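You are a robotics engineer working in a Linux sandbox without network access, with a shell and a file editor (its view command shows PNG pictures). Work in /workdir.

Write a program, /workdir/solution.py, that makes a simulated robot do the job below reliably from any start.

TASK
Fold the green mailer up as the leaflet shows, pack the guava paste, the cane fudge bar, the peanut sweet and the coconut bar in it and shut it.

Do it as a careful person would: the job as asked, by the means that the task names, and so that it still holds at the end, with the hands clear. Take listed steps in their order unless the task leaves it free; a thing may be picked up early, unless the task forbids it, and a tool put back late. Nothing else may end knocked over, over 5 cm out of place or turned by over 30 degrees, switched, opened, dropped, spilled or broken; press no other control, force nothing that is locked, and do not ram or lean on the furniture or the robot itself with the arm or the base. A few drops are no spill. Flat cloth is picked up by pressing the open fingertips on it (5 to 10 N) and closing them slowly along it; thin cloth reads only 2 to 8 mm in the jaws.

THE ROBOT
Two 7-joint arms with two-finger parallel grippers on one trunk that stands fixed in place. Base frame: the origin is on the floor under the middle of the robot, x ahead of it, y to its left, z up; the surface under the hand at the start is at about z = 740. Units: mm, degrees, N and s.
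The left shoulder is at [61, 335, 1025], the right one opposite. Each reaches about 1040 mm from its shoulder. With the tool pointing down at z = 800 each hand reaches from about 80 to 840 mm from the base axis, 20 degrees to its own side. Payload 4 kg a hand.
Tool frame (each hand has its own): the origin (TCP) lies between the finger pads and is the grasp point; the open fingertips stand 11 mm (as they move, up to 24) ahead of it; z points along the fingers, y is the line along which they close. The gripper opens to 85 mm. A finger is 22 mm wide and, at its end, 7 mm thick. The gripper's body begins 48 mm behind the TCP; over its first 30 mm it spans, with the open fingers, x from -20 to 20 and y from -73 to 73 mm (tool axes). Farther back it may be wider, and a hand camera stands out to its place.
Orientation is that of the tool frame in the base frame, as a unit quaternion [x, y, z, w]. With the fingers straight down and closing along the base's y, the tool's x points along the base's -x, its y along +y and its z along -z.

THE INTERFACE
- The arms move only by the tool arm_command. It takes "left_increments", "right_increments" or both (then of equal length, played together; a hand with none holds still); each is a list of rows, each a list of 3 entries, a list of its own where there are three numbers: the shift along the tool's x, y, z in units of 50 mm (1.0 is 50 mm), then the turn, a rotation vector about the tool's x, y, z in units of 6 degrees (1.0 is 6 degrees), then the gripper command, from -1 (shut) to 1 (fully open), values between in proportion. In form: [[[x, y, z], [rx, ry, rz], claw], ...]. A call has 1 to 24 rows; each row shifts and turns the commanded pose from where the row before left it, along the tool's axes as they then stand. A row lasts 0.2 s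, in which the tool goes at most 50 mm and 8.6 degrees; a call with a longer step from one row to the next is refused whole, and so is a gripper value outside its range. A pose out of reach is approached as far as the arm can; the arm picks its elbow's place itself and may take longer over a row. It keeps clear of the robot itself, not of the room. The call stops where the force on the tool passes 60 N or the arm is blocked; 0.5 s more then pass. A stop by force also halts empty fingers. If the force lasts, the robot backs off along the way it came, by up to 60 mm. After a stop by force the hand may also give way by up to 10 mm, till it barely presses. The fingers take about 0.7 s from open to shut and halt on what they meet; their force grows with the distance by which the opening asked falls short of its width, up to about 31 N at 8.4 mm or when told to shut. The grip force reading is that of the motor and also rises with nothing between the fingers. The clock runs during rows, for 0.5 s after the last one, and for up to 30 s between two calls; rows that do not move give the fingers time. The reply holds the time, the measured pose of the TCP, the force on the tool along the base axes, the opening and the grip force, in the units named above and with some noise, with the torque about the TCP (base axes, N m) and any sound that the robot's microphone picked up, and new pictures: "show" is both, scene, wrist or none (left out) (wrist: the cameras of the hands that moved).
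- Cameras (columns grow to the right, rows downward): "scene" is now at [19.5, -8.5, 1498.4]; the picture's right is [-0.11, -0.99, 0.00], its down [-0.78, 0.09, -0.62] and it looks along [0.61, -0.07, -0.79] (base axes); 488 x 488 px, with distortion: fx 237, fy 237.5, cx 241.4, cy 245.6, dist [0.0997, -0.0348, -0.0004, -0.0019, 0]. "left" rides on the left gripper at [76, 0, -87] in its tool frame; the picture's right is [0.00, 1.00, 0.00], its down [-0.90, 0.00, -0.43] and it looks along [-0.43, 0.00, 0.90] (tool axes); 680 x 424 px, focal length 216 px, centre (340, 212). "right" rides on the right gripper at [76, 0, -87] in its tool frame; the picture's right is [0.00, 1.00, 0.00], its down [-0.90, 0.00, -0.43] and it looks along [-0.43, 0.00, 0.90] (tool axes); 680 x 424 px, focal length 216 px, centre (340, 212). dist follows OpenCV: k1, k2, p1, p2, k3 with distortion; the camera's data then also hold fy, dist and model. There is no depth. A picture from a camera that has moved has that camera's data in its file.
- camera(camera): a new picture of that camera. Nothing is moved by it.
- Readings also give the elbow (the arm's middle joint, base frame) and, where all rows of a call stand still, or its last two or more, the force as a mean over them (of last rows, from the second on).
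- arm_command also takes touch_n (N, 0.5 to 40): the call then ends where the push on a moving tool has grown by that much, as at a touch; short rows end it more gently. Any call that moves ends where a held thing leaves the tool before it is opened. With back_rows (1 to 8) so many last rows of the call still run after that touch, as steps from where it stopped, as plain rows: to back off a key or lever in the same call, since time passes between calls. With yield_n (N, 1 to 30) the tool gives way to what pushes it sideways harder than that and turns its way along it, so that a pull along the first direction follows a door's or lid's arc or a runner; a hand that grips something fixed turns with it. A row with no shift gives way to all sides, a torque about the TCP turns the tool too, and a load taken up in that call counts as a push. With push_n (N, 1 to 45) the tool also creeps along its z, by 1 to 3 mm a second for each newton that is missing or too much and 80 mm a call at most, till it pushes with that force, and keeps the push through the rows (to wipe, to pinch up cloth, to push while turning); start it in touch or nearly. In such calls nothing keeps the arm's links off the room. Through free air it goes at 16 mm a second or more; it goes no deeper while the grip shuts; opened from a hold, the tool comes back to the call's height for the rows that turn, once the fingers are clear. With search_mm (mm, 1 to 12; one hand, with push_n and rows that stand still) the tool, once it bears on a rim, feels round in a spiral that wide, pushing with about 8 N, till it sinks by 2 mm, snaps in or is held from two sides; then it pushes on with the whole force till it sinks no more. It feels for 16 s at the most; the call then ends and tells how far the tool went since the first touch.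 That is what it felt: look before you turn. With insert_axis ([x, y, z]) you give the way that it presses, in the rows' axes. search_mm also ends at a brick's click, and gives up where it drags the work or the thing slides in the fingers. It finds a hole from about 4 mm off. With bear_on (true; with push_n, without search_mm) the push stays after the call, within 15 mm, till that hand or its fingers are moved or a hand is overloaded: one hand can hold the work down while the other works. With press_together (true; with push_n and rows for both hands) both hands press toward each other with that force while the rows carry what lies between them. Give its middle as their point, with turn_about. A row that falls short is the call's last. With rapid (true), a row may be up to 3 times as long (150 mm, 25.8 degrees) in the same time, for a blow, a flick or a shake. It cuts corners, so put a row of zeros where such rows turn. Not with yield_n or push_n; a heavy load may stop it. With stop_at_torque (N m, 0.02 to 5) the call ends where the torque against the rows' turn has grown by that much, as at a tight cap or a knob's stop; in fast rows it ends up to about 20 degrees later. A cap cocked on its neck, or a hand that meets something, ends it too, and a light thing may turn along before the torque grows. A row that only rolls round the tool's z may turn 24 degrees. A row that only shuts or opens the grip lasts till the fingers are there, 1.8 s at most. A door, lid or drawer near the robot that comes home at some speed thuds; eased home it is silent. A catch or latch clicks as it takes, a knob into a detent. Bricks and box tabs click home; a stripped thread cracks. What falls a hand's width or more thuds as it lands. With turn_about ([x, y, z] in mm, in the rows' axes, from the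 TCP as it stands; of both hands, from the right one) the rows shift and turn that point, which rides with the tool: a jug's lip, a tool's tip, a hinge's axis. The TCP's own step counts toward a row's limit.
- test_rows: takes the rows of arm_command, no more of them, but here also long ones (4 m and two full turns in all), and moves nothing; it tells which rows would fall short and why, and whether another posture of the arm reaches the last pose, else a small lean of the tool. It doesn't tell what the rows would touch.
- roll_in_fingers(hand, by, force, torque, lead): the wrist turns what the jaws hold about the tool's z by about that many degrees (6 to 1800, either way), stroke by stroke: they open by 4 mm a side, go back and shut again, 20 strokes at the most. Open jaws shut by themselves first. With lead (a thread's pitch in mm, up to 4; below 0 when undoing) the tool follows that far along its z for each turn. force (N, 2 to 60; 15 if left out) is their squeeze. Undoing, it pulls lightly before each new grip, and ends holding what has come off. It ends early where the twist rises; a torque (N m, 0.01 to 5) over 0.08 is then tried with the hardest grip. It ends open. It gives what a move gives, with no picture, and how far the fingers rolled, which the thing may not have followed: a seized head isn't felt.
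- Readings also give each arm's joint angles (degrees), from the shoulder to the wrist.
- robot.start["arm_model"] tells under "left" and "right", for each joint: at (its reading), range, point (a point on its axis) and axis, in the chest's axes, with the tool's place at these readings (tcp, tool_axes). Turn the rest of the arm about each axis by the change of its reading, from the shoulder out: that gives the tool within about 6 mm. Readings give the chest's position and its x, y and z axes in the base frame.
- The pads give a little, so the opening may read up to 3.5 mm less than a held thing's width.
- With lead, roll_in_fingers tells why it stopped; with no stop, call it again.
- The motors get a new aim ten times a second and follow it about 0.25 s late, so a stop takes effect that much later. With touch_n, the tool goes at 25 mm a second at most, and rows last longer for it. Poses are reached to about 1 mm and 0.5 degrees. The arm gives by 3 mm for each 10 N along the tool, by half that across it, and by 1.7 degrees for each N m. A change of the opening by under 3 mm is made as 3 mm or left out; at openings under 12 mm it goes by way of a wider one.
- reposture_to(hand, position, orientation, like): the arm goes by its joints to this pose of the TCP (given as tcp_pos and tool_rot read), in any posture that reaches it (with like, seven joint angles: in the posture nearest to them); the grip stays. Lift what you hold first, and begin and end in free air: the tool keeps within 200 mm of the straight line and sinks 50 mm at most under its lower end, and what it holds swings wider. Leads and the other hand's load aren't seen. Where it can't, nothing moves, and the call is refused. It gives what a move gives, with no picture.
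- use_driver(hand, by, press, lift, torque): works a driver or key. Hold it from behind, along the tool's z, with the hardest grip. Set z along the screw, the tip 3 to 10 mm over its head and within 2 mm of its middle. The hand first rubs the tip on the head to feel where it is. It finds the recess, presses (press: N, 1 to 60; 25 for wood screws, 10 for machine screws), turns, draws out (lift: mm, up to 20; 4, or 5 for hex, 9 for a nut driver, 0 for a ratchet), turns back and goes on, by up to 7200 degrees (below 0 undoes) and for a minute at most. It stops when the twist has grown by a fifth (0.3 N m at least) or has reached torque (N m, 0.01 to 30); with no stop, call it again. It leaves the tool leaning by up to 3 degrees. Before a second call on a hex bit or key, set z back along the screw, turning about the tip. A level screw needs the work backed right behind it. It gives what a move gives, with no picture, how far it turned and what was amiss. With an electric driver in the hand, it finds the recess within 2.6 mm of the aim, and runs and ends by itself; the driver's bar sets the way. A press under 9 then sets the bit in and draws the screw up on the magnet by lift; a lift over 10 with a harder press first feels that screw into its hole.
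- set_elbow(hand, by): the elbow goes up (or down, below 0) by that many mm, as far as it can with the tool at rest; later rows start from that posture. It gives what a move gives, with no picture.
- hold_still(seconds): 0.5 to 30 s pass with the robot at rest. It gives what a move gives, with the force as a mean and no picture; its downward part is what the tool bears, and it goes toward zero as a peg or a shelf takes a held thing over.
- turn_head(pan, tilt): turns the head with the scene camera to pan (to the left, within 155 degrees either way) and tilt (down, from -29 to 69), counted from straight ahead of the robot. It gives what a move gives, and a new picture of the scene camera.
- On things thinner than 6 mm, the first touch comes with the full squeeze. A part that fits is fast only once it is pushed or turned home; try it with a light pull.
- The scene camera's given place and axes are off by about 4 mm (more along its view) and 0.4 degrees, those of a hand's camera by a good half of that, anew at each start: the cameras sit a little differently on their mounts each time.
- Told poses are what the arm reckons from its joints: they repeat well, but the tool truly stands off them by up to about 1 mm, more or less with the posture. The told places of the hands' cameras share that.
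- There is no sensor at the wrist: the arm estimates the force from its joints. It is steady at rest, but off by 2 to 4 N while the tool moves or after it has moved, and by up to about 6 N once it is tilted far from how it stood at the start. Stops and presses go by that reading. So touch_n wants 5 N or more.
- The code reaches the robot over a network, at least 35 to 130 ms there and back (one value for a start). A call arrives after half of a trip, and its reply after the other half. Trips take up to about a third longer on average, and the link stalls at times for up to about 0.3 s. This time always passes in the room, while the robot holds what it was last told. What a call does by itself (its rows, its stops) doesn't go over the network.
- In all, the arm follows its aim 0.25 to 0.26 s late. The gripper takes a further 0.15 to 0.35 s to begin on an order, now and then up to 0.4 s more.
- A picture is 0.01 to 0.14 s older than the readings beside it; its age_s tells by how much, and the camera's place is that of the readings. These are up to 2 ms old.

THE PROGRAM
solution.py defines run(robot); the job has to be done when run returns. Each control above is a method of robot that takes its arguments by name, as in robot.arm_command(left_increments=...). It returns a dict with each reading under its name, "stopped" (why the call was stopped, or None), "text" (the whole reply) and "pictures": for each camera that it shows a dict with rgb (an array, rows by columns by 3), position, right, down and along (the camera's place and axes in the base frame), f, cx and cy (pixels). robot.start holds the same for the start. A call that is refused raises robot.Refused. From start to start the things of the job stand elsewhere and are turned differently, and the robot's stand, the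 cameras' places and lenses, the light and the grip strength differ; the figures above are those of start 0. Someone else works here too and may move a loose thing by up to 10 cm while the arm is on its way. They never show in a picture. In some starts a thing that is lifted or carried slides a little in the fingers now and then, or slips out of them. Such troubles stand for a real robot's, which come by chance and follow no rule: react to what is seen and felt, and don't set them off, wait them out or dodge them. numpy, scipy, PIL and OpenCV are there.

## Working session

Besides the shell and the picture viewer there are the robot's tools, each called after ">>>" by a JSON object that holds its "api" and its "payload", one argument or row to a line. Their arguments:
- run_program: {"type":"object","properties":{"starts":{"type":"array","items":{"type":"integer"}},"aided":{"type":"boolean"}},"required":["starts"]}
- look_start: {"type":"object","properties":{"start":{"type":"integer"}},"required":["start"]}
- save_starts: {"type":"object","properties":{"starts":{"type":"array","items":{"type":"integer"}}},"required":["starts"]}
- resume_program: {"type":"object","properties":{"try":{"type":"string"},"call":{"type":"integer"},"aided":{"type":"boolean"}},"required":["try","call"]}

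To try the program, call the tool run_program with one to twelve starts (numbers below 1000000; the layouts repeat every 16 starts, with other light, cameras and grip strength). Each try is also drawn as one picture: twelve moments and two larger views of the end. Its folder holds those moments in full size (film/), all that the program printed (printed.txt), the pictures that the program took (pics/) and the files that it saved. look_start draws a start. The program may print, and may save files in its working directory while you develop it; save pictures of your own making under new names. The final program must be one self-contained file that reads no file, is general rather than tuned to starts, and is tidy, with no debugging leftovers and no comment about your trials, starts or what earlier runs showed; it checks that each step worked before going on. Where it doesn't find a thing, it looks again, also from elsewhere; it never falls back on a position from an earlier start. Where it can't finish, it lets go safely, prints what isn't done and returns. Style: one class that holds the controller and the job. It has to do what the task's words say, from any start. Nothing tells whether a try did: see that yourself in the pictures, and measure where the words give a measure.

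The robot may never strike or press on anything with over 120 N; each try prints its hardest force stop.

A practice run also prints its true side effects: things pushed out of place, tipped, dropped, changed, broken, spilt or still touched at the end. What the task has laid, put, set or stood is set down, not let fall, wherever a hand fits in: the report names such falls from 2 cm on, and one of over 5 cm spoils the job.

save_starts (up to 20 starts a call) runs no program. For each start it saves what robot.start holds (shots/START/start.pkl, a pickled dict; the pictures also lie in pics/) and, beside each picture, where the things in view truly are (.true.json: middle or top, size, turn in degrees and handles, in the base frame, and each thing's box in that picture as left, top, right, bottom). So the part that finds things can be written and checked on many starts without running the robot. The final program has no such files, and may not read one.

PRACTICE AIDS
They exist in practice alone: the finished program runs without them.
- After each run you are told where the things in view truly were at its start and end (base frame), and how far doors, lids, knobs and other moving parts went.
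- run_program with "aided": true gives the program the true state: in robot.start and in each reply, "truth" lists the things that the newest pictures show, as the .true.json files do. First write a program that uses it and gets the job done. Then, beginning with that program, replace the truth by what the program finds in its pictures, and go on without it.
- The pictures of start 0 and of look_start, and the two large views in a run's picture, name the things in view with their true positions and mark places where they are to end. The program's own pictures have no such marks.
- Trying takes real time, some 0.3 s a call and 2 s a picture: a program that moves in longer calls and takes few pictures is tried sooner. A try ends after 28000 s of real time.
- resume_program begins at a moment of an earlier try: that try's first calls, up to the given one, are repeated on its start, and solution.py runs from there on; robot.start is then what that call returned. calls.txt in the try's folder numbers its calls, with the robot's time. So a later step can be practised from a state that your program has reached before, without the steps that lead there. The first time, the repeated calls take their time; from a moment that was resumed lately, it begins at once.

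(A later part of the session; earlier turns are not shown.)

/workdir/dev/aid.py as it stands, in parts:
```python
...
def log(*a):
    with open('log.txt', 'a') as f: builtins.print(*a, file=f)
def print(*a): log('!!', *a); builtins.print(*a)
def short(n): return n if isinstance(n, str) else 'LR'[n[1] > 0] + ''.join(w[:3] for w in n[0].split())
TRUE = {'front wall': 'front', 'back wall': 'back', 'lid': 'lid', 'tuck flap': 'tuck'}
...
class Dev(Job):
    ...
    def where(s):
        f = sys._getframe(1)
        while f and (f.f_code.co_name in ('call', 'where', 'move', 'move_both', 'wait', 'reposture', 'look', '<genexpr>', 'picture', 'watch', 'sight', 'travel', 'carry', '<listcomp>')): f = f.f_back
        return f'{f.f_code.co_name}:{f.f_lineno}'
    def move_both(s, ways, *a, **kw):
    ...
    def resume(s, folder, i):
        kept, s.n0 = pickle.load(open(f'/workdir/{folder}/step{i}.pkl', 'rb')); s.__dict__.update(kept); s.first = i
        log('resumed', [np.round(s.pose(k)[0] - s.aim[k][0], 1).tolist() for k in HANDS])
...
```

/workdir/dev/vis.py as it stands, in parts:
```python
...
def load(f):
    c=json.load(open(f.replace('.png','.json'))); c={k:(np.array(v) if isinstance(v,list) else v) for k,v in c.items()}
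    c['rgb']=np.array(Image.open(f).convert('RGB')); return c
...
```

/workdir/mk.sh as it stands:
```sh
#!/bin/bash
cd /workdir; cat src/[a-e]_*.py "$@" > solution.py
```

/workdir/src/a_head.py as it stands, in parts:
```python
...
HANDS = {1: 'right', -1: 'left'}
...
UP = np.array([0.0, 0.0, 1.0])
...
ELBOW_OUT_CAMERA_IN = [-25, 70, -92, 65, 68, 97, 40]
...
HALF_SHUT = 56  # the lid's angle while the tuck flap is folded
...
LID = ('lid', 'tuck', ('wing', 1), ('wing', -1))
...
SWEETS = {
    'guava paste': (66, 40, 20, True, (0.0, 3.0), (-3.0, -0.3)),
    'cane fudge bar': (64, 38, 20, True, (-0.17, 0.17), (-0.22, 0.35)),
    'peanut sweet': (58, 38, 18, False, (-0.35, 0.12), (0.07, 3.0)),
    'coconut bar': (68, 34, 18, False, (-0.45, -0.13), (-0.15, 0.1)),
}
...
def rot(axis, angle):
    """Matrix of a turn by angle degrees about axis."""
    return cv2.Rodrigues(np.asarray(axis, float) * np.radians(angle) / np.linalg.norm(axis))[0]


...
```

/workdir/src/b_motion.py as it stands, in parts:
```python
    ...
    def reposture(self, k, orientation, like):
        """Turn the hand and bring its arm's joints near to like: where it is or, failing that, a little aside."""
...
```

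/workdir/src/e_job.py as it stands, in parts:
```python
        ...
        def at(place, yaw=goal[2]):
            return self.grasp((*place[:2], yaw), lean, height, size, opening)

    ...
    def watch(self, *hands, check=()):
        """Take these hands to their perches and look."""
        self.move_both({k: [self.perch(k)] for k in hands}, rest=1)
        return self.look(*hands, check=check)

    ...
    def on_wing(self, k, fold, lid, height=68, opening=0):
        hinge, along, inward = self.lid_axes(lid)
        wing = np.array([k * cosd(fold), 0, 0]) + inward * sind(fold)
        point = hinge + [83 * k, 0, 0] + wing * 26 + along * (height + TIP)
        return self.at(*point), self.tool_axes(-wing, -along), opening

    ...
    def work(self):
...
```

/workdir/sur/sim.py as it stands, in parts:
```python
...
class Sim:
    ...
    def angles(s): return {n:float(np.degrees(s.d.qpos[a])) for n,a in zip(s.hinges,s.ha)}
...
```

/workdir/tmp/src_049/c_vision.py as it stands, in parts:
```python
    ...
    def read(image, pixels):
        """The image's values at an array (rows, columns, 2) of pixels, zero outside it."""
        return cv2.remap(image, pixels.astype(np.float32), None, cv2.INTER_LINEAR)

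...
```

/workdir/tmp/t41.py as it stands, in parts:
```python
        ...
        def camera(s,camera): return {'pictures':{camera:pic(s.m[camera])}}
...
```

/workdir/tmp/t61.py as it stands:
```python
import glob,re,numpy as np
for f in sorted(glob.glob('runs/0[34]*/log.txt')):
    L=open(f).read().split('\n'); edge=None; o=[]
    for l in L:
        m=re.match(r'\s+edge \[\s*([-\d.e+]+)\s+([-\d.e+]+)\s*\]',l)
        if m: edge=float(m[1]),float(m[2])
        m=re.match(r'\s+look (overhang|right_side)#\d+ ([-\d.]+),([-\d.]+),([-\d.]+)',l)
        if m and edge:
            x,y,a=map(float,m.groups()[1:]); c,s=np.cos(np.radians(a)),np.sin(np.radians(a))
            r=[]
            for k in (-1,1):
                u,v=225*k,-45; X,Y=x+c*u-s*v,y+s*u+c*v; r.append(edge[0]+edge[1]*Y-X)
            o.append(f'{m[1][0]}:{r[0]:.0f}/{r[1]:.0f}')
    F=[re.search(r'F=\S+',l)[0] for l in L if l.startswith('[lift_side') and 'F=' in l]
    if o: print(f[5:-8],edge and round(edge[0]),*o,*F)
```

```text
truly, at the start (base frame, mm): green mailer middle [543.0, -45.0, 741.0], turned -76.0 degrees; guava paste middle [697.0, 325.0, 750.0], turned 16.0 degrees; green mailer inside top [546.0, -44.0, 743.0], turned -76.0 degrees; cane fudge bar middle [565.0, 278.0, 750.0], turned 42.0 degrees; peanut sweet middle [735.0, -254.0, 749.0], turned 109.0 degrees; coconut bar middle [631.0, -357.0, 749.0], turned 172.0 degrees; green mailer right front ear middle [491.0, -175.0, 741.0], turned to -0.0 degrees (shut 90.0, open 0.0); green mailer right outer wall middle [572.0, -164.0, 741.0], turned to -0.0 degrees (shut 90.0, open 0.0); green mailer right wall top middle [580.0, -195.0, 741.0], turned to 0.0 degrees (shut 90.0, open 0.0); green mailer right inner wall middle [587.0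, -226.0, 741.0], turned to 0.0 degrees (shut 90.0, open 0.0); green mailer left inner wall middle [498.0, 136.0, 741.0], turned to 0.0 degrees (shut 90.0, open 0.0); green mailer front wall middle [462.0, -65.0, 741.0], turned to 0.0 degrees (shut 90.0, open 0.0); green mailer left wall top middle [505.0, 106.0, 741.0], turned to 0.0 degrees (shut 90.0, open 0.0); green mailer right back ear middle [649.0, -135.0, 741.0], turned to 0.0 degrees (shut 90.0, open 0.0); green mailer left outer wall middle [513.0, 74.0, 741.0], turned to -0.0 degrees (shut 90.0, open 0.0); green mailer left back ear middle [594.0, 85.0, 741.0], turned to 0.0 degrees (shut 90.0, open 0.0)
truly, at the end (base frame, mm): green mailer right wall top middle [598.0, -87.0, 799.0], turned to 93.4 degrees (shut 90.0, open 0.0); green mailer left wall top middle [592.0, 93.0, 800.0], turned to 85.1 degrees (shut 90.0, open 0.0); green mailer right outer wall middle [598.0, -91.0, 771.0], turned to 89.5 degrees (shut 90.0, open 0.0); green mailer left outer wall middle [592.0, 96.0, 771.0], turned to 89.5 degrees (shut 90.0, open 0.0); green mailer right lid wing middle [599.0, -79.0, 776.0], turned to 88.9 degrees (shut 90.0, open 0.0); green mailer left lid wing middle [593.0, 85.0, 776.0], turned to 88.9 degrees (shut 90.0, open 0.0); green mailer right inner wall middle [598.0, -83.0, 771.0], turned to 85.9 degrees (shut 90.0, open 0.0); green mailer left inner wall middle [592.0, 89.0, 772.0], turned to 94.1 degrees (shut 90.0, open 0.0); green mailer lid middle [596.0, 3.0, 797.0], turned to 91.5 degrees (shut 90.0, open 0.0); green mailer back wall middle [649.0, 5.0, 771.0], turned to 91.0 degrees (shut 90.0, open 0.0); green mailer front wall middle [541.0, 1.0, 770.0], turned to 89.3 degrees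 (shut 90.0, open 0.0); green mailer tuck flap middle [544.0, 1.0, 769.0], turned to 88.0 degrees (shut 90.0, open 0.0); leaflet middle [952.0, -51.0, 873.0], turned -86.0 degrees
truly, parts that move: green mailer right front ear turns from 90 (shut) to 0 (open) degrees: -0 at the start, -27.2 to 172 on the way, 89.5 at the end; green mailer right outer wall turns from 90 (shut) to 0 (open) degrees: -0 at the start, -0 to 90.4 on the way, 89.5 at the end; green mailer right wall top turns from 90 (shut) to 0 (open) degrees: 0 at the start, 0 to 98.6 on the way, 93.4 at the end; green mailer right inner wall turns from 90 (shut) to 0 (open) degrees: 0 at the start, 0 to 107.2 on the way, 85.9 at the end; green mailer left inner wall turns from 90 (shut) to 0 (open) degrees: 0 at the start, 0 to 108.6 on the way, 94.1 at the end; green mailer front wall turns from 90 (shut) to 0 (open) degrees: 0 at the start, -2.9 to 146.1 on the way, 89.3 at the end; green mailer left wall top turns from 90 (shut) to 0 (open) degrees: 0 at the start, 0 to 96.8 on the way, 85.1 at the end; green mailer right back ear turns from 90 (shut) to 0 (open) degrees: 0 at the start, -27.8 to 169.9 on the way, 89.5 at the end
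The mailer is folded, packed and shut.

start 174: the program ran to its end; ended at 659 s after 364 calls; force stops 0; side effects: none; picture: runs/052_start174/film.png
truly, at the start (base frame, mm): green mailer middle [588.0, -120.0, 741.0], turned -85.0 degrees; guava paste middle [763.0, 356.0, 750.0], turned 135.0 degrees; green mailer inside top [592.0, -120.0, 743.0], turned -85.0 degrees; cane fudge bar middle [690.0, 219.0, 750.0], turned 77.0 degrees; peanut sweet middle [570.0, -425.0, 749.0], turned -34.0 degrees; coconut bar middle [772.0, -330.0, 749.0], turned -166.0 degrees; green mailer right front ear middle [516.0, -240.0, 741.0], turned to -0.0 degrees (shut 90.0, open 0.0); green mailer left inner wall middle [572.0, 66.0, 741.0], turned to 0.0 degrees (shut 90.0, open 0.0); green mailer right outer wall middle [598.0, -242.0, 741.0], turned to -0.0 degrees (shut 90.0, open 0.0); green mailer right wall top middle [600.0, -274.0, 741.0], turned to 0.0 degrees (shut 90.0, open 0.0); green mailer right inner wall middle [603.0, -306.0, 741.0], turned to 0.0 degrees (shut 90.0, open 0.0); green mailer left wall top middle [575.0, 34.0, 741.0], turned to 0.0 degrees (shut 90.0, open 0.0); green mailer front wall middle [505.0, -127.0, 741.0], turned to 0.0 degrees (shut 90.0, open 0.0); green mailer left outer wall middle [577.0, 2.0, 741.0], turned to -0.0 degrees (shut 90.0, open 0.0); green mailer left front ear middle [497.0, -14.0, 741.0], turned to -0.0 degrees (shut 90.0, open 0.0); green mailer right back ear middle [678.0, -227.0, 741.0], turned to 0.0 degrees (shut 90.0, open 0.0)
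truly, at the end (base frame, mm): green mailer right wall top middle [597.0, -90.0, 800.0], turned to 87.5 degrees (shut 90.0, open 0.0); green mailer left wall top middle [592.0, 91.0, 800.0], turned to 88.7 degrees (shut 90.0, open 0.0); green mailer left outer wall middle [592.0, 94.0, 771.0], turned to 89.5 degrees (shut 90.0, open 0.0); green mailer right outer wall middle [597.0, -93.0, 771.0], turned to 89.5 degrees (shut 90.0, open 0.0); green mailer right lid wing middle [598.0, -82.0, 776.0], turned to 88.9 degrees (shut 90.0, open 0.0); green mailer left lid wing middle [593.0, 83.0, 776.0], turned to 88.9 degrees (shut 90.0, open 0.0); green mailer right inner wall middle [597.0, -86.0, 771.0], turned to 91.8 degrees (shut 90.0, open 0.0); green mailer left inner wall middle [592.0, 87.0, 771.0], turned to 90.6 degrees (shut 90.0, open 0.0); green mailer lid middle [595.0, 0.0, 797.0], turned to 91.5 degrees (shut 90.0, open 0.0); green mailer back wall middle [648.0, 2.0, 771.0], turned to 91.0 degrees (shut 90.0, open 0.0); green mailer front wall middle [540.0, -1.0, 770.0], turned to 89.3 degrees (shut 90.0, open 0.0); green mailer tuck flap middle [543.0, -1.0, 769.0], turned to 88.0 degrees (shut 90.0, open 0.0)
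truly, parts that move: green mailer right front ear turns from 90 (shut) to 0 (open) degrees: -0 at the start, -22.8 to 172 on the way, 89.5 at the end; green mailer left inner wall turns from 90 (shut) to 0 (open) degrees: 0 at the start, 0 to 109.4 on the way, 90.6 at the end; green mailer right outer wall turns from 90 (shut) to 0 (open) degrees: -0 at the start, -0 to 90.4 on the way, 89.5 at the end; green mailer right wall top turns from 90 (shut) to 0 (open) degrees: 0 at the start, 0 to 99.1 on the way, 87.5 at the end; green mailer right inner wall turns from 90 (shut) to 0 (open) degrees: 0 at the start, 0 to 106.8 on the way, 91.8 at the end; green mailer left wall top turns from 90 (shut) to 0 (open) degrees: 0 at the start, 0 to 97.9 on the way, 88.7 at the end; green mailer front wall turns from 90 (shut) to 0 (open) degrees: 0 at the start, -2.8 to 144.5 on the way, 89.3 at the end; green mailer left outer wall turns from 90 (shut) to 0 (open) degrees: -0 at the start, -0 to 90.5 on the way, 89.5 at the end
The mailer is folded, packed and shut.

start 175: the program ran to its end; ended at 671 s after 391 calls; force stops 0; side effects: none; picture: runs/052_start175/film.png
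truly, at the start (base frame, mm): green mailer middle [541.0, 6.0, 741.0], turned -79.0 degrees; guava paste middle [537.0, 399.0, 750.0], turned -30.0 degrees; green mailer inside top [545.0, 7.0, 743.0], turned -79.0 degrees; cane fudge bar middle [763.0, 331.0, 750.0], turned 125.0 degrees; peanut sweet middle [688.0, -266.0, 749.0], turned -7.0 degrees; coconut bar middle [482.0, -349.0, 749.0], turned 2.0 degrees; green mailer left inner wall middle [505.0, 189.0, 741.0], turned to 0.0 degrees (shut 90.0, open 0.0); green mailer left wall top middle [511.0, 158.0, 741.0], turned to 0.0 degrees (shut 90.0, open 0.0); green mailer left outer wall middle [518.0, 126.0, 741.0], turned to -0.0 degrees (shut 90.0, open 0.0); green mailer left front ear middle [439.0, 102.0, 741.0], turned to -0.0 degrees (shut 90.0, open 0.0); green mailer left back ear middle [599.0, 133.0, 741.0], turned to 0.0 degrees (shut 90.0, open 0.0); green mailer right front ear middle [483.0, -121.0, 741.0], turned to -0.0 degrees (shut 90.0, open 0.0); green mailer left lid wing middle [683.0, 139.0, 741.0], turned to 0.0 degrees (shut 90.0, open 0.0); green mailer right outer wall middle [564.0, -114.0, 741.0], turned to -0.0 degrees (shut 90.0, open 0.0); green mailer right wall top middle [571.0, -146.0, 741.0], turned to 0.0 degrees (shut 90.0, open 0.0); green mailer front wall middle [460.0, -10.0, 741.0], turned to 0.0 degrees (shut 90.0, open 0.0)
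truly, at the end (base frame, mm): green mailer left wall top middle [590.0, 90.0, 799.0], turned to 92.5 degrees (shut 90.0, open 0.0); green mailer right wall top middle [597.0, -91.0, 799.0], turned to 91.3 degrees (shut 90.0, open 0.0); green mailer left outer wall middle [590.0, 93.0, 771.0], turned to 89.5 degrees (shut 90.0, open 0.0); green mailer right outer wall middle [597.0, -94.0, 771.0], turned to 89.5 degrees (shut 90.0, open 0.0); green mailer left lid wing middle [591.0, 82.0, 776.0], turned to 88.9 degrees (shut 90.0, open 0.0); green mailer right lid wing middle [597.0, -83.0, 776.0], turned to 88.9 degrees (shut 90.0, open 0.0); green mailer left inner wall middle [590.0, 86.0, 771.0], turned to 86.8 degrees (shut 90.0, open 0.0); green mailer right inner wall middle [597.0, -87.0, 771.0], turned to 88.0 degrees (shut 90.0, open 0.0); green mailer lid middle [594.0, -1.0, 797.0], turned to 91.5 degrees (shut 90.0, open 0.0); green mailer back wall middle [647.0, 1.0, 771.0], turned to 91.1 degrees (shut 90.0, open 0.0); green mailer front wall middle [539.0, -3.0, 770.0], turned to 89.3 degrees (shut 90.0, open 0.0); green mailer tuck flap middle [542.0, -3.0, 769.0], turned to 88.0 degrees (shut 90.0, open 0.0); clothes brush middle [560.0, -620.0, 755.0], turned -82.0 degrees
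truly, parts that move: green mailer left inner wall turns from 90 (shut) to 0 (open) degrees: 0 at the start, 0 to 108.3 on the way, 86.8 at the end; green mailer left wall top turns from 90 (shut) to 0 (open) degrees: 0 at the start, 0 to 95.7 on the way, 92.5 at the end; green mailer left outer wall turns from 90 (shut) to 0 (open) degrees: -0 at the start, -0 to 90.6 on the way, 89.5 at the end; green mailer left front ear turns from 90 (shut) to 0 (open) degrees: -0 at the start, -26.8 to 172 on the way, 89.5 at the end; green mailer left back ear turns from 90 (shut) to 0 (open) degrees: 0 at the start, -26.4 to 169.3 on the way, 89.5 at the end; green mailer right front ear turns from 90 (shut) to 0 (open) degrees: -0 at the start, -26.8 to 171.2 on the way, 89.5 at the end; green mailer left lid wing turns from 90 (shut) to 0 (open) degrees: 0 at the start, -0.5 to 91.6 on the way, 88.9 at the end; green mailer right outer wall turns from 90 (shut) to 0 (open) degrees: -0 at the start, -0 to 90.4 on the way, 89.5 at the end
The mailer is folded, packed and shut.

start 176: the program ran to its end; ended at 665 s after 402 calls; force stops 0; side effects: none; picture: runs/052_start176/film.png
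truly, at the start (base frame, mm): green mailer middle [631.0, -127.0, 741.0], turned 7.0 degrees; guava paste middle [753.0, 183.0, 750.0], turned -165.0 degrees; green mailer inside top [630.0, -123.0, 743.0], turned 7.0 degrees; cane fudge bar middle [512.0, 288.0, 750.0], turned -14.0 degrees; peanut sweet middle [563.0, -464.0, 749.0], turned 140.0 degrees; coconut bar middle [684.0, -409.0, 749.0], turned 142.0 degrees; green mailer tuck flap middle [599.0, 113.0, 741.0], turned to -0.0 degrees (shut 90.0, open 0.0); green mailer left lid wing middle [507.0, 23.0, 741.0], turned to 0.0 degrees (shut 90.0, open 0.0); green mailer lid middle [610.0, 36.0, 741.0], turned to -0.0 degrees (shut 90.0, open 0.0); green mailer left front ear middle [529.0, -223.0, 741.0], turned to -0.0 degrees (shut 90.0, open 0.0); green mailer left inner wall middle [446.0, -151.0, 741.0], turned to 0.0 degrees (shut 90.0, open 0.0); green mailer left wall top middle [477.0, -147.0, 741.0], turned to 0.0 degrees (shut 90.0, open 0.0); green mailer left back ear middle [508.0, -61.0, 741.0], turned to 0.0 degrees (shut 90.0, open 0.0); green mailer right lid wing middle [712.0, 50.0, 741.0], turned to 0.0 degrees (shut 90.0, open 0.0); green mailer left outer wall middle [510.0, -143.0, 741.0], turned to -0.0 degrees (shut 90.0, open 0.0); green mailer back wall middle [620.0, -45.0, 741.0], turned to -0.0 degrees (shut 90.0, open 0.0)
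truly, at the end (base frame, mm): green mailer left wall top middle [591.0, 89.0, 799.0], turned to 92.3 degrees (shut 90.0, open 0.0); green mailer right wall top middle [598.0, -91.0, 800.0], turned to 89.8 degrees (shut 90.0, open 0.0); green mailer left outer wall middle [590.0, 92.0, 771.0], turned to 89.5 degrees (shut 90.0, open 0.0); green mailer right outer wall middle [598.0, -95.0, 771.0], turned to 89.5 degrees (shut 90.0, open 0.0); green mailer left lid wing middle [592.0, 81.0, 776.0], turned to 88.9 degrees (shut 90.0, open 0.0); green mailer right lid wing middle [599.0, -84.0, 776.0], turned to 88.9 degrees (shut 90.0, open 0.0); green mailer left inner wall middle [591.0, 85.0, 771.0], turned to 87.0 degrees (shut 90.0, open 0.0); green mailer right inner wall middle [598.0, -88.0, 771.0], turned to 89.5 degrees (shut 90.0, open 0.0); green mailer lid middle [595.0, -1.0, 797.0], turned to 91.5 degrees (shut 90.0, open 0.0); green mailer back wall middle [648.0, 1.0, 771.0], turned to 91.0 degrees (shut 90.0, open 0.0); green mailer front wall middle [540.0, -4.0, 770.0], turned to 89.3 degrees (shut 90.0, open 0.0); green mailer tuck flap middle [543.0, -3.0, 769.0], turned to 88.0 degrees (shut 90.0, open 0.0); leaflet middle [959.0, -110.0, 873.0], turned -90.0 degrees
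truly, parts that move: green mailer tuck flap turns from 90 (shut) to 0 (open) degrees: -0 at the start, -0 to 112.3 on the way, 88 at the end; green mailer left lid wing turns from 90 (shut) to 0 (open) degrees: 0 at the start, -0.3 to 90.7 on the way, 88.9 at the end; green mailer lid turns from 90 (shut) to 0 (open) degrees: -0 at the start, -10 to 91.5 on the way, 91.5 at the end; green mailer left front ear turns from 90 (shut) to 0 (open) degrees: -0 at the start, -26.6 to 171.2 on the way, 89.5 at the end; green mailer left inner wall turns from 90 (shut) to 0 (open) degrees: 0 at the start, 0 to 108.6 on the way, 87 at the end; green mailer left wall top turns from 90 (shut) to 0 (open) degrees: 0 at the start, 0 to 94 on the way, 92.3 at the end; green mailer left back ear turns from 90 (shut) to 0 (open) degrees: 0 at the start, -26.3 to 168.2 on the way, 89.5 at the end; green mailer right lid wing turns from 90 (shut) to 0 (open) degrees: 0 at the start, 0 to 93.8 on the way, 88.9 at the end
The mailer is folded, packed and shut.
```

```bash
cd /workdir; sed -n '/== step 12/,$p' runs/052_start172/log.txt | cut -c1-420; grep "== step" runs/052_start172/log.txt | tail -3; python3 tmp/t61.py | head -0; sed -i 's#runs/0\[34\]\*#runs/052*#' tmp/t61.py; python3 tmp/t61.py; grep -h "^\[press_lid" runs/052*/log.txt | grep F= | awk '{print $3,$4,$5}' | tr '\n' ';'
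```

```text
== step 12 shutting the lid call 469 t=724.3
[shut:1362] 725.7
  look shut#63 591.5,0.6,-90.0 err 0.5,0.6,-0.0 Rwin=11/8 Lwin=3/0 gw 0.83,0.059
[shut:1365] 728.5
[fold_wings:1289] 743.8
[fold_wings:1290] 748.0 R w=2.8/26N L w=2.8/27N
[fold_wings:1295] 751.8 R w=3.2/27N L w=3.2/27N
[fold_wings:1297] 756.2 R e=-1,-1,1 F=-6,-0,1 w=3.2/27N L e=0,-0,1 F=6,-2,1 w=3.2/27N
[leave_wing:1303] 758.9
[leave_wing:1304] 760.0
[fold_tuck:1316] 764.4
[fold_tuck:1317] 768.0 R w=3.2/27N
[leave_wing:1303] 769.8
[leave_wing:1304] 771.0
[brace_lid:1308] 778.0
[brace_lid:1310] 779.6
[fold_tuck:1323] 792.0 R w=3.2/27N
[fold_tuck:1324] 795.8 R w=3.2/27N
[fold_tuck:1325] 797.6
[fold_tuck:1326] 799.4
[close_lid:1338] 803.9
[close_lid:1339] 807.3 R e=1,-4,0 F=-2,-6,4
[close_lid:1340] 809.3 L e=-2,2,3 F=-0,0,6
[close_lid:1342] 810.7
[close_lid:1343] 813.0 L e=-2,2,9 F=-0,-2,13
[close_lid:1344] 815.1
[press_lid:1352] 817.2
[press_lid:1353] 820.4 L e=-1,1,18 F=-4,-7,27
[press_lid:1355] 821.9
[press_lid:1352] 822.9
[press_lid:1353] 826.3 L e=-2,4,22 F=-7,-6,35
[press_lid:1355] 827.7
[press_lid:1352] 829.0
[press_lid:1353] 832.4 L e=-2,2,19 F=-5,-5,30
[press_lid:1355] 833.9
[press_lid:1352] 834.9
[press_lid:1353] 838.5 L e=-2,0,22 F=-8,-12,36
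[press_lid:1355] 840.0
!! Trouble in shutting the lid: the lid does not go home
   TRUE green[590.0, 2.0, 741.0]-88.0 guava[590.0, 31.0, 753.0]-178.0 cane [609.0, -26.0, 753.0]-178.0 peanu[589.0, 34.0, 772.0]1.0 cocon[573.0, -31.0, 771.0]-178.0 lid=91 tuck=88 front=89 Rfroear=90 Rtop=92 Ltop=84 Rout=90 Rwin=89 Lwin=89 Rinn=88 green[590.0, 2.0, 741.0]-88.0 guava[590.0, 31.0, 753.0]-178.0 cane [609.0, -26.0, 753.0]-178.0 peanu[589.0, 34.0, 772.0]1.0 cocon[573.0, -31.0, 771.0]-178.0 lid=91 tuck=88
[withdraw:218] 842.0
[withdraw:219] 842.9
[withdraw:221] 845.5
[withdraw:218] 847.1
[withdraw:219] 847.9
    >> right hand out of reach, approached as far as the arm can: row 6 (row 6: joint 4 at its end (1 is at the shoulder); short by 16.0 mm and 0.0 degrees)
[withdraw:221] 850.0
[go_home:209] 852.9
[shut:1362] 873.0
  look shut#64 589.4,2.1,-88.0 err -0.6,0.1,0.0 lid=89/91 tuck=90/88 Rwin=90/89 Lwin=90/89 gw 0.94,0.001
[shut:1365] 875.1
[press_lid:1352] 889.5
[press_lid:1353] 892.7 L e=-0,-0,12 F=-4,-7,20
[press_lid:1355] 894.2
[press_lid:1352] 895.3
[press_lid:1353] 898.8 L e=-0,-2,14 F=-6,-11,27
[press_lid:1355] 900.2
[go_home:209] 903.7
[shut:1378] 918.7
  look shut#65 589.8,1.9,-88.0 lid=88/91 tuck=90/88 Rwin=90/89 Lwin=90/89 gw 0.94,0.000
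[press_lid:1352] 921.5
[press_lid:1353] 924.7 R e=-0,-1,9 F=2,-6,20
[press_lid:1355] 926.1
[shut:1383] 928.1
!! The mailer is folded, packed and shut.
== step 10 moving the box back from the edge call 313 t=480.5
== step 11 packing the sweets call 325 t=521.0
== step 12 shutting the lid call 469 t=724.3
052_start148 412 o:28/19 r:33/21
052_start161 411 o:27/17 r:29/17 r:28/28
052_start167 412 o:27/19 r:26/18 r:29/27
052_start168 412 o:28/16 r:26/13 r:28/25
052_start169 412 o:27/18 r:24/15 r:26/24
052_start170 411 o:27/18 r:26/19 r:27/27
052_start171 461 o:30/17 r:26/15 r:25/24
052_start172 412 o:28/16 r:26/14 r:28/27
052_start173 412 o:28/18 r:26/14 r:26/24
052_start174 461 o:28/17 r:26/14 r:25/23
052_start175 411 o:29/17 r:28/14 r:28/25
052_start176 412 o:28/16 r:28/11 r:28/23
L e=-1,1,7 F=-2,-1,12;R e=-0,-0,8 F=5,-3,15;L e=-0,1,7 F=-3,-3,13;L e=-1,1,7 F=-5,-2,12;R e=-0,-0,7 F=4,-4,15;L e=-2,1,19 F=-7,-7,27;L e=-1,3,22 F=-8,-5,32;L e=-0,0,12 F=-5,-4,16;L e=-2,1,7 F=-3,-2,12;L e=-0,1,7 F=-3,-1,11;L e=-1,-0,7 F=-3,-4,13;L e=-1,1,18 F=-4,-7,27;L e=-2,4,22 F=-7,-6,35;L e=-2,2,19 F=-5,-5,30;L e=-2,0,22 F=-8,-12,36;L e=-0,-0,12 F=-4,-7,20;L e=-0,-2,14 F=-6,-11,27;R e=-0,-1,9 F=2,-6,20;L e=-1,0,7 F=-1,-5,8;L e=-0,1,7 F=-0,-3,10;L e=-0,1,8 F=-4,-2,16;L e=-1,0,7 F=-2,-3,12;Exception ignored on flushing sys.stdout:
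BrokenPipeError: [Errno 32] Broken pipe
```

```bash
cd /workdir; grep -l "e=-2,1,19" runs/052*/log.txt; cat > tmp/t63.py <<'E'
import glob,pickle,numpy as np,re
for d in sorted(glob.glob('runs/052_*')):
    L=open(d+'/log.txt').read()
    ns=re.findall(r'look shut#(\d+)',L)
    print(d[-3:], re.findall(r'\[close_lid:134[03]\] [\d.]+(.*)',L), re.findall(r'\[press_lid:1353\] [\d.]+ . e=\S+,(\d+) ',L))
    for n in (ns[0],ns[-1]):
        T=pickle.load(open(f'{d}/look{int(n):02}.pkl','rb'))['truth']; b=T.get('green mailer')
        o=[]
        for k,t in T.items():
            if k.split()[0] in('guava','cane','peanut','coconut'):
                if b:
                    a=np.radians(b['yaw']); p=np.array(t['centre'])-b['centre']; u=p[0]*np.cos(a)+p[1]*np.sin(a); v=-p[0]*np.sin(a)+p[1]*np.cos(a)
                    o.append(f"{k[:4]} {u:.0f},{v:.0f},{p[2]:.0f} y{(t['yaw']-b['yaw'])%180:.0f}"+(f" t{t['tilt']:.0f}" if t.get('tilt',0)>1 else ''))
            elif k[13:] in('front wall','back wall','left inner wall','right inner wall'): o.append(f"{k[13:18]}={t['now']}")
        print('    ',*o,sep=' | ')
E
python3 tmp/t63.py; sed -n '/== step 11/,/== step 12/p' runs/052_start172/log.txt | grep -v "^\[[a-z_]*:[0-9]*\] [0-9.]*$" | cut -c1-200
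```

```text
runs/052_start168/log.txt
148 [' L e=-1,2,3 F=1,3,2', ''] ['7', '8']
     | guav -28,3,12 y91 | cane 32,4,12 y91 | pean -28,1,31 y90 | coco 30,1,31 y90 | left =87.5 | right=85.7
     | guav -29,1,12 y91 | cane 32,3,12 y91 | pean -29,-3,31 y90 | coco 30,-3,31 y90 | right=85.7 | left =87.5 | back =91.1 | front=89.3
161 ['', ' L e=-1,1,3 F=-0,3,3'] ['7']
     | guav -28,3,12 y90 | cane 29,2,12 y90 | pean -30,4,31 y90 | coco 28,3,31 y90 | right=85.5 | left =88.0
     | guav -28,2,12 y89 | cane 30,1,12 y90 | pean -30,1,31 y89 | coco 28,0,31 y89 | right=85.5 | left =88.0 | back =91.0 | front=89.3
167 [' R e=1,-2,-1 F=1,-6,1', ''] ['7', '7']
     | guav -28,4,12 y90 | cane 31,2,12 y91 | pean -28,2,31 y90 | coco 28,1,31 y90 | right=90.6 | left =86.5
     | guav -29,3,12 y89 | cane 30,0,12 y90 | pean -29,-2,31 y89 | coco 28,-3,31 y89 | right=90.6 | left =86.6 | back =91.1 | front=89.3
168 [' L e=-3,2,3 F=1,3,2', ' L e=-2,1,9 F=-4,-1,12'] ['19', '22', '12']
     | guav -29,2,12 y90 | cane 30,3,12 y90 | pean -31,2,31 y90 | coco 28,3,31 y90 | right=85.9 | left =91.6
     | guav -29,3,12 y90 | cane 30,21,12 y90 | pean -31,-0,31 y90 | coco 31,-16,29 y90 t34 | left =91.6 | right=85.9 | back =90.5 | front=88.9
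169 [' L e=-2,2,3 F=0,3,4', ''] ['7']
     | guav -28,4,12 y90 | cane 30,2,12 y90 | pean -29,1,31 y90 | coco 28,1,31 y90 | right=85.4 | left =90.2
     | guav -30,4,12 y90 | cane 29,3,12 y91 | pean -31,-2,31 y90 | coco 27,0,31 y90 | right=85.4 | left =90.2 | back =91.1 | front=89.3
170 ['', ''] ['7']
     | guav -28,3,12 y90 | cane 29,3,12 y90 | pean -30,4,31 y89 | coco 29,3,31 y89 | left =91.1 | right=89.1
     | guav -28,2,12 y90 | cane 29,3,12 y90 | pean -30,3,31 y89 | coco 29,2,31 y90 | left =91.2 | right=89.1 | back =91.1 | front=89.3
171 [' L e=-3,2,3 F=2,3,3', ''] ['7']
     | guav -29,2,12 y91 | cane 30,3,12 y91 | pean -30,1,31 y90 | coco 28,4,31 y90 | right=92.1 | left =91.4
     | guav -30,1,12 y91 | cane 29,3,12 y90 | pean -32,-2,31 y89 | coco 31,-9,31 y96 | left =91.4 | right=92.1 | back =91.0 | front=89.3
172 [' L e=-2,2,3 F=-0,0,6', ' L e=-2,2,9 F=-0,-2,13'] ['18', '22', '19', '22', '12', '14', '9']
     | guav -28,2,12 y90 | cane 29,3,12 y90 | pean -31,4,31 y90 | coco 27,5,31 y90 | right=87.8 | left =95.1
     | left =95.1 | back =89.0 | front=88.7 | right=87.8
173 [' L e=-1,2,3 F=1,1,-0', ' L e=-0,1,3 F=-1,-4,2'] ['7']
     | guav -30,2,12 y90 | cane 28,3,12 y90 | pean -30,2,31 y90 | coco 27,3,31 y90 | right=85.9 | left =94.1
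     | guav -30,1,12 y90 | cane 29,3,12 y90 | pean -30,-1,31 y90 | coco 28,1,31 y89 | left =94.1 | right=85.9 | back =91.0 | front=89.3
174 ['', ''] ['7']
     | guav -29,3,12 y91 | cane 29,2,12 y90 | pean -29,3,31 y90 | coco 28,3,31 y90 | right=91.8 | left =90.5
     | guav -31,1,12 y91 | cane 29,0,12 y90 | pean -31,-0,31 y90 | coco 27,-0,31 y90 | right=91.8 | left =90.6 | back =91.0 | front=89.3
175 ['', ' L e=-0,1,2 F=-2,0,7'] ['8']
     | guav -28,2,12 y90 | cane 30,2,12 y90 | pean -28,3,31 y90 | coco 29,5,31 y90 | left =86.8 | right=88.0
     | guav -30,1,12 y90 | cane 29,1,12 y90 | pean -30,0,31 y90 | coco 28,2,31 y90 | right=88.0 | left =86.8 | back =91.1 | front=89.3
176 [' L e=-1,2,4 F=2,3,3', ''] ['7']
     | guav -27,4,12 y90 | cane 30,4,12 y90 | pean -30,2,31 y91 | coco 29,1,31 y90 | left =86.9 | right=89.5
     | guav -28,1,12 y90 | cane 30,2,12 y90 | pean -31,-3,31 y91 | coco 29,-4,31 y91 | right=89.5 | left =87.0 | back =91.0 | front=89.3
== step 11 packing the sweets call 325 t=521.0
  look pack#40 591.2,1.3,-89.7 err 0.2,1.3,0.3 gw 0.94,0.002
  sight#41 guava 0.65  493,350,196 err 0.0,0.6,-0 z750
  sight#42 guava 0.77  493,350,196 err -0.5,0.6,-0 z750
[take:754] 536.3 L w=39.2/6N
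[take:755] 537.7 L w=39.2/6N
[pack_sweet:809] 540.5 L w=39.2/5N
  look pack_sweet#43 591.2,-0.1,-89.6 err 0.2,-0.1,0.4 gw 0.94,0.002
[pack_sweet:812] 542.3 L w=39.2/5N
[pack_sweet:812] 543.3 L w=39.2/6N
[pack_sweet:812] 544.7 L w=39.2/5N
[pack_sweet:813] 546.3 L w=39.2/6N
[pack_sweet:813] 547.5 L w=39.2/6N
  look pack#44 591.1,0.2,-89.7 err 0.1,0.2,0.3 gw 0.88,0.037
  sight#45 cane  0.78  612,362,180 err -0.2,0.1,-0 z750
  sight#46 cane  0.77  611,363,180 err -0.7,0.7,0 z750
[take:754] 567.1 L w=37.2/6N
[take:755] 568.5 L w=37.2/6N
[pack_sweet:809] 570.3 L w=37.2/6N
  look pack_sweet#47 591.0,0.3,-89.7 err -0.0,0.3,0.3 gw 0.88,0.038
[pack_sweet:812] 572.1 L w=37.2/7N
[pack_sweet:812] 573.1 L w=37.2/6N
[pack_sweet:812] 574.9 L w=37.2/6N
[pack_sweet:813] 576.1 L w=37.2/6N
[pack_sweet:813] 577.3 L w=37.2/6N
  look pack#48 591.2,1.6,-90.1 err 0.2,1.6,-0.1 gw 0.84,0.063
  sight#49 peanu 0.92  653,-379,36 err 1.4,1.7,-0 z749
  sight#50 peanu 0.89  654,-379,35 err 2.2,2.2,-1 z749
[take:754] 603.1 R w=38.0/18N
[take:755] 604.5 R w=38.0/18N
    >> stopped in row 12 (right hand): the held thing left the tool; the commanded pose is now the measured one
  sight#51 peanu 0.91  598,-377,69 err 0.5,1.7,-0 z749
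  look pack#52 591.3,1.9,-90.1 err 0.3,1.9,-0.1 gw 0.84,0.064
  sight#53 peanu 0.91  598,-377,69 err 0.9,2.1,-0 z749
  sight#54 peanu 0.86  598,-378,68 err 0.9,1.4,-1 z749
[take:754] 630.6 R w=38.0/18N
    >> stopped in row 4 (right hand): the held thing left the tool; the commanded pose is now the measured one
  sight#55 peanu 0.94  598,-376,65 err 0.6,1.4,0 z749
  look pack#55 591.2,2.0,-90.1 err 0.2,2.0,-0.1 lid=4/-0 gw 0.84,0.064
  sight#56 peanu 0.92  599,-375,65 err 1.5,1.7,0 z749
  sight#57 peanu 0.85  598,-375,65 err 1.4,1.8,0 z749
[take:754] 671.2 R w=38.0/18N
[take:755] 672.6 R w=38.0/17N
[pack_sweet:809] 677.6 R w=38.0/18N
  look pack_sweet#58 591.3,1.7,-90.1 err 0.3,1.7,-0.1 gw 0.84,0.064
[pack_sweet:812] 679.5 R w=38.0/18N
[pack_sweet:812] 680.5 R w=38.0/18N
[pack_sweet:812] 682.5 R w=38.0/18N
[pack_sweet:813] 683.5 R w=38.0/18N
[pack_sweet:813] 684.9 R w=38.0/18N
  look pack#59 591.5,0.2,-90.1 err 0.5,0.2,-0.1 gw 0.85,0.073
  sight#60 cocon 0.95  510,-297,108 err -0.6,2.1,-0 z749
  sight#61 cocon 0.93  510,-296,108 err -0.7,2.5,-0 z749
[take:754] 707.2 R w=34.0/18N
[take:755] 708.6 R w=34.0/17N
[pack_sweet:809] 712.8 R w=34.0/18N
  look pack_sweet#62 591.4,1.8,-90.1 err 0.4,1.8,-0.1 gw 0.85,0.065
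[pack_sweet:812] 714.5 R w=34.0/18N
[pack_sweet:812] 715.5 R w=34.0/18N
[pack_sweet:812] 717.0 R w=34.0/17N
[pack_sweet:813] 718.0 R w=34.0/17N
[pack_sweet:813] 719.2 R w=34.0/18N
== step 12 shutting the lid call 469 t=724.3
```

```bash
cd /workdir; grep "== step 12" runs/052_start168/log.txt runs/052_start171/log.txt; cat > tmp/p.py <<'E'
def truth(j, tag):
    T = {}
    for c in ('scene', 'right', 'left'):
        for t in j.robot.camera(camera=c).get('truth') or []: T[t['name']] = t
        if all(n in T for n in ('green mailer', 'coconut bar', 'peanut sweet', 'cane fudge bar', 'green mailer lid', 'green mailer tuck flap')): break
    b = T.get('green mailer'); o = []
    if b: j.tb = b; o.append(f"box {b['centre']} y{b['yaw']} t{b['tilt']}")
    b = j.tb
    for k in SWEETS:
        if k in T:
            t = T[k]; p = (np.array(t['centre']) - b['centre']) @ rot(UP, b['yaw'])
            o.append(f"{k[:4]} {p[0]:.0f},{p[1]:.0f},{p[2]:.0f}" + (f" t{t['tilt']:.0f}" if t['tilt'] > 1 else ''))
    o += [f"{short(TRUE[n[13:]])}={t['now']:.0f}" for n, t in T.items() if 'now' in t and n[13:] in ('lid', 'tuck flap', 'back wall', 'front wall')]
    log('   TRUE', *o)
def plan(j):
    j.resume('runs/052_start168', 12)
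    old = j.move_both
    def mb(*a, **kw):
        r = old(*a, **kw); truth(j, ''); return r
    j.move_both = mb
    j.work()
E
./mk.sh dev/aid.py tmp/p.py; sed -i "s/'call', 'where', 'move',/'call', 'mb', 'where', 'move',/" dev/aid.py; ./mk.sh dev/aid.py tmp/p.py
```

```text
runs/052_start168/log.txt:== step 12 shutting the lid call 403 t=622.7
runs/052_start171/log.txt:== step 12 shutting the lid call 378 t=623.5
```

>>> {"api": "resume_program", "payload": {
  "try": "052_start168",
  "call": 403,
  "aided": true
}}

```text
start 168: the program ran to its end; ended at 735 s after 84 calls; force stops 0; side effects: none; picture: runs/053_start168/film.png
truly, at the start (base frame, mm): green mailer middle [578.0, -11.0, 741.0], turned -53.0 degrees; guava paste middle [803.0, 299.0, 750.0], turned -64.0 degrees; green mailer inside top [582.0, -8.0, 743.0], turned -53.0 degrees; cane fudge bar middle [596.0, 225.0, 750.0], turned 68.0 degrees; peanut sweet middle [599.0, -327.0, 749.0], turned 136.0 degrees; coconut bar middle [471.0, -269.0, 749.0], turned -103.0 degrees; green mailer right front ear middle [581.0, -151.0, 741.0], turned to -0.0 degrees (shut 90.0, open 0.0); green mailer front wall middle [512.0, -60.0, 741.0], turned to 0.0 degrees (shut 90.0, open 0.0); green mailer left inner wall middle [467.0, 139.0, 741.0], turned to 0.0 degrees (shut 90.0, open 0.0); green mailer right outer wall middle [652.0, -109.0, 741.0], turned to -0.0 degrees (shut 90.0, open 0.0); green mailer right wall top middle [671.0, -135.0, 741.0], turned to 0.0 degrees (shut 90.0, open 0.0); green mailer left wall top middle [486.0, 113.0, 741.0], turned to 0.0 degrees (shut 90.0, open 0.0); green mailer right inner wall middle [690.0, -160.0, 741.0], turned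 to 0.0 degrees (shut 90.0, open 0.0); green mailer left outer wall middle [505.0, 87.0, 741.0], turned to -0.0 degrees (shut 90.0, open 0.0); green mailer left front ear middle [445.0, 32.0, 741.0], turned to -0.0 degrees (shut 90.0, open 0.0); green mailer left back ear middle [576.0, 129.0, 741.0], turned to 0.0 degrees (shut 90.0, open 0.0)
truly, at the end (base frame, mm): green mailer right wall top middle [596.0, -91.0, 799.0], turned to 93.3 degrees (shut 90.0, open 0.0); green mailer left wall top middle [591.0, 90.0, 800.0], turned to 87.7 degrees (shut 90.0, open 0.0); green mailer right outer wall middle [596.0, -94.0, 771.0], turned to 89.5 degrees (shut 90.0, open 0.0); green mailer left outer wall middle [591.0, 93.0, 771.0], turned to 89.5 degrees (shut 90.0, open 0.0); green mailer right lid wing middle [597.0, -83.0, 776.0], turned to 88.9 degrees (shut 90.0, open 0.0); green mailer left lid wing middle [592.0, 82.0, 776.0], turned to 88.9 degrees (shut 90.0, open 0.0); green mailer left inner wall middle [591.0, 86.0, 771.0], turned to 91.6 degrees (shut 90.0, open 0.0); green mailer right inner wall middle [596.0, -87.0, 771.0], turned to 85.9 degrees (shut 90.0, open 0.0); green mailer lid middle [594.0, 0.0, 797.0], turned to 91.4 degrees (shut 90.0, open 0.0); green mailer back wall middle [647.0, 1.0, 771.0], turned to 91.1 degrees (shut 90.0, open 0.0); green mailer front wall middle [539.0, -2.0, 770.0], turned to 89.3 degrees (shut 90.0, open 0.0); green mailer tuck flap middle [542.0, -2.0, 769.0], turned to 88.1 degrees (shut 90.0, open 0.0); clothes brush middle [560.0, -620.0, 755.0], turned -82.0 degrees
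truly, parts that move: green mailer right front ear turns from 90 (shut) to 0 (open) degrees: -0 at the start, -24.7 to 171.3 on the way, 89.5 at the end; green mailer front wall turns from 90 (shut) to 0 (open) degrees: 0 at the start, -2.9 to 145.2 on the way, 89.3 at the end; green mailer left inner wall turns from 90 (shut) to 0 (open) degrees: 0 at the start, 0 to 108.7 on the way, 91.6 at the end; green mailer right outer wall turns from 90 (shut) to 0 (open) degrees: -0 at the start, -0 to 90.4 on the way, 89.5 at the end; green mailer right wall top turns from 90 (shut) to 0 (open) degrees: 0 at the start, 0 to 98.8 on the way, 93.3 at the end; green mailer left wall top turns from 90 (shut) to 0 (open) degrees: 0 at the start, 0 to 95.2 on the way, 87.7 at the end; green mailer right inner wall turns from 90 (shut) to 0 (open) degrees: 0 at the start, 0 to 109.4 on the way, 85.9 at the end; green mailer left outer wall turns from 90 (shut) to 0 (open) degrees: -0 at the start, -0 to 90.5 on the way, 89.5 at the end
The mailer is folded, packed and shut.
```

```bash
cd /workdir; cp solution.py tmp/dev_053.py; ./mk.sh; cut -c1-220 runs/053_start168/log.txt
```

```text
resumed [[-0.3, 0.1, -0.8], [-0.2, -0.3, 0.2]]
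== step 12 shutting the lid call 403 t=615.1
[shut:1362] 616.5
   TRUE box [591.0, -1.0, 741.0] y-90.0 t0 guav -28,3,12 cane 30,2,12 pean -31,1,31 coco 27,3,31
  look shut#0 591.1,-0.7,-89.9 err 0.1,0.3,0.1 Rwin=12/8 Lwin=3/0 gw 0.83,0.065
[shut:1365] 619.4
   TRUE box [591.0, -1.0, 741.0] y-90.0 t0 guav -28,3,12 cane 30,2,12 pean -31,1,31 coco 27,3,31 tuck=-0
[fold_wings:1289] 634.8
   TRUE box [591.0, -1.0, 741.0] y-90.0 t0 guav -28,3,12 cane 30,2,12 pean -31,1,31 coco 27,3,31 tuck=-0 lid=-0
[fold_wings:1290] 638.2 R w=2.7/26N L w=2.7/26N
   TRUE box [590.0, -1.0, 742.0] y-90.0 t0 guav -28,3,11 cane 30,3,11 pean -31,2,30 coco 27,3,30 tuck=-0 lid=5
[fold_wings:1295] 642.0 R w=3.1/26N L w=3.1/27N
   TRUE box [593.0, 0.0, 742.0] y-90.0 t0 guav -28,2,11 cane 31,2,11 pean -30,1,30 coco 28,2,30 tuck=-0 lid=4
[fold_wings:1297] 646.4 R w=3.1/26N L w=3.1/26N
   TRUE box [593.0, -1.0, 742.0] y-90.0 t0 guav -29,3,11 cane 30,3,11 pean -31,-1,30 coco 29,-7,30 tuck=-0 lid=54
[leave_wing:1303] 648.3
   TRUE box [593.0, 1.0, 741.0] y-90.0 t0 guav -29,4,12 cane 30,4,12 pean -31,0,31 coco 29,-6,31 tuck=-0 lid=54
[leave_wing:1304] 649.6
   TRUE box [593.0, 1.0, 741.0] y-90.0 t0 guav -28,4,12 cane 30,4,12 pean -31,0,31 coco 29,-6,31 tuck=-0 lid=54 front=89
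[fold_tuck:1316] 653.9
   TRUE box [593.0, 1.0, 741.0] y-90.0 t0 guav -28,4,12 cane 30,4,12 pean -31,0,31 coco 29,-6,31 tuck=-0 lid=54 front=90 back=91
[fold_tuck:1317] 657.5 R w=3.1/26N
   TRUE box [593.0, 1.0, 742.0] y-90.0 t0 guav -28,4,11 cane 30,4,11 pean -31,0,30 coco 29,-6,30 tuck=1 lid=54 front=90
[leave_wing:1303] 659.3
   TRUE box [593.0, 1.0, 741.0] y-90.0 t0 guav -28,3,12 cane 30,4,12 pean -31,0,31 coco 29,-6,31 tuck=1 lid=55 front=90
[leave_wing:1304] 660.5
   TRUE box [593.0, 1.0, 741.0] y-90.0 t0 guav -28,3,12 cane 30,4,12 pean -31,0,31 coco 29,-6,31 tuck=0 front=90 lid=55
[brace_lid:1308] 666.6
   TRUE box [593.0, 1.0, 741.0] y-90.0 t0 guav -28,3,12 cane 30,4,12 pean -31,0,31 coco 29,-6,31 lid=55 tuck=0 back=91
[brace_lid:1310] 668.2
   TRUE box [592.0, 1.0, 741.0] y-89.0 t0 guav -28,4,12 cane 30,3,12 pean -31,1,31 coco 29,-7,31 back=91 lid=55 tuck=0
[fold_tuck:1323] 680.5 R w=3.1/26N
   TRUE box [591.0, 1.0, 742.0] y-89.0 t0 guav -28,2,11 cane 30,3,11 pean -31,-0,30 coco 29,-7,30 back=91 lid=54 tuck=94 front=90
[fold_tuck:1324] 684.3 R w=2.7/25N
   TRUE box [591.0, 1.0, 741.0] y-89.0 t0 guav -28,2,12 cane 30,2,12 pean -31,-0,31 coco 29,-8,31 back=91 lid=54 tuck=59
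[fold_tuck:1325] 686.5
   TRUE box [591.0, 1.0, 741.0] y-89.0 t0 guav -28,2,12 cane 30,2,12 pean -31,-0,31 coco 29,-8,31 back=91 lid=54 tuck=50
[fold_tuck:1326] 687.5
   TRUE box [591.0, 1.0, 741.0] y-89.0 t0 guav -28,2,12 cane 30,2,12 pean -31,-0,31 coco 29,-8,31 back=91 lid=54 front=90 tuck=50
[close_lid:1338] 692.1
   TRUE box [591.0, 1.0, 741.0] y-89.0 t0 cane 30,2,12 coco 29,-8,31 back=91 tuck=50 lid=54 front=90
[close_lid:1339] 695.6 R e=1,-3,-0 F=-1,-7,1
   TRUE box [593.0, 0.0, 741.0] y-88.0 t0 cane 30,2,12 pean -31,-1,31 coco 29,-8,31 tuck=113 back=91 lid=57 front=90
[close_lid:1340] 696.8 R e=3,-1,-1 F=1,-4,-1
   TRUE box [594.0, 0.0, 741.0] y-88.0 t0 cane 31,3,12 pean -31,-1,31 coco 29,-7,31 tuck=104 back=91 front=90 lid=67
[close_lid:1342] 699.0
   TRUE box [594.0, 0.0, 741.0] y-88.0 t0 cane 31,3,12 pean -31,-1,31 coco 29,-7,31 back=91 lid=67 tuck=104 front=90
[close_lid:1343] 701.2
   TRUE box [593.0, 0.0, 741.0] y-88.0 t0 cane 31,3,12 pean -31,0,31 coco 30,-7,31 back=91 lid=86 tuck=93 front=89
[close_lid:1344] 703.2
   TRUE box [593.0, 0.0, 741.0] y-88.0 t0 cane 31,3,12 pean -31,0,31 coco 29,-7,31 lid=86 back=91 tuck=93 front=89
[press_lid:1352] 704.8
   TRUE box [593.0, 0.0, 741.0] y-88.0 t0 cane 31,3,12 pean -31,0,31 coco 29,-7,31 lid=86 tuck=93 front=89 back=91
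[press_lid:1353] 708.0 L e=-1,1,7 F=-3,-2,10
   TRUE box [593.0, 0.0, 741.0] y-88.0 t0 cane 31,3,12 pean -31,0,31 coco 29,-7,31 lid=91 front=89 tuck=88 back=91
[press_lid:1355] 709.4
   TRUE box [593.0, 0.0, 741.0] y-88.0 t0 cane 31,3,12 pean -31,0,31 coco 29,-7,31 lid=91 front=89 tuck=88 back=91
[go_home:209] 712.0
   TRUE box [593.0, 0.0, 741.0] y-88.0 t0 cane 31,3,12 pean -31,0,31 coco 29,-7,31 lid=91 front=89 tuck=88
[shut:1378] 733.2
   TRUE box [593.0, 0.0, 741.0] y-88.0 t0 cane 31,3,12 pean -31,0,31 coco 29,-7,31 lid=91 back=91 tuck=88 front=89
  look shut#1 593.8,-0.4,-88.2 err 0.8,-0.4,-0.2 lid=90/91 tuck=90/88 Rwin=90/89 Lwin=90/89 gw 0.95,0.001
[shut:1383] 735.3
   TRUE lid=91 back=91 front=89 tuck=88
!! The mailer is folded, packed and shut.
```

```bash
cd /workdir; python3 - <<'E'
s=open('tmp/p.py').read()
s=s[:s.index('def plan')]
open('tmp/p_truth.py','w').write(s)
s+='''def plan(j):
    j.resume('runs/052_start168', 12)
    j.watch(1, -1, check=LID)
    j.move_both({k: [(j.at(260 * k, 0, 300),)] for k in HANDS})
    for k in HANDS: j.reposture(k, j.on_wing(k, 0, 0)[1], ELBOW_OUT_CAMERA_IN)
    lid, folds = j.angles['lid'], {k: j.angles['wing', k] for k in HANDS}
    j.move_both({k: [j.on_wing(k, folds[k], lid, 125, 40)] for k in HANDS})
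    j.move_both({k: [j.on_wing(k, folds[k], lid, 68, 40), j.on_wing(k, folds[k], lid)] for k in HANDS}, step=20, rest=4)
    j.move_both({k: [j.on_wing(k, fold, lid) for fold in np.linspace(folds[k], 93, 9)[1:]] for k in HANDS}, turn=6)
    truth(j, '')
    for angle in np.linspace(lid, HALF_SHUT, 9)[1:]:
        j.move_both({k: [j.on_wing(k, 93, angle)] for k in HANDS}, turn=4); log(angle); truth(j, '')
    j.move_both({k: [j.on_wing(k, 90, HALF_SHUT)] for k in HANDS}, turn=4, rest=2); truth(j, '')
'''
s=s.replace("('lid', 'tuck flap', 'back wall', 'front wall')","('lid', 'tuck flap', 'back wall', 'front wall', 'left lid wing', 'right lid wing')").replace("t{b['tilt']}","t{b['tilt']:.1f}")
open('tmp/p.py','w').write(s)
E
./mk.sh dev/aid.py tmp/p.py
```

```text
(no output)
```

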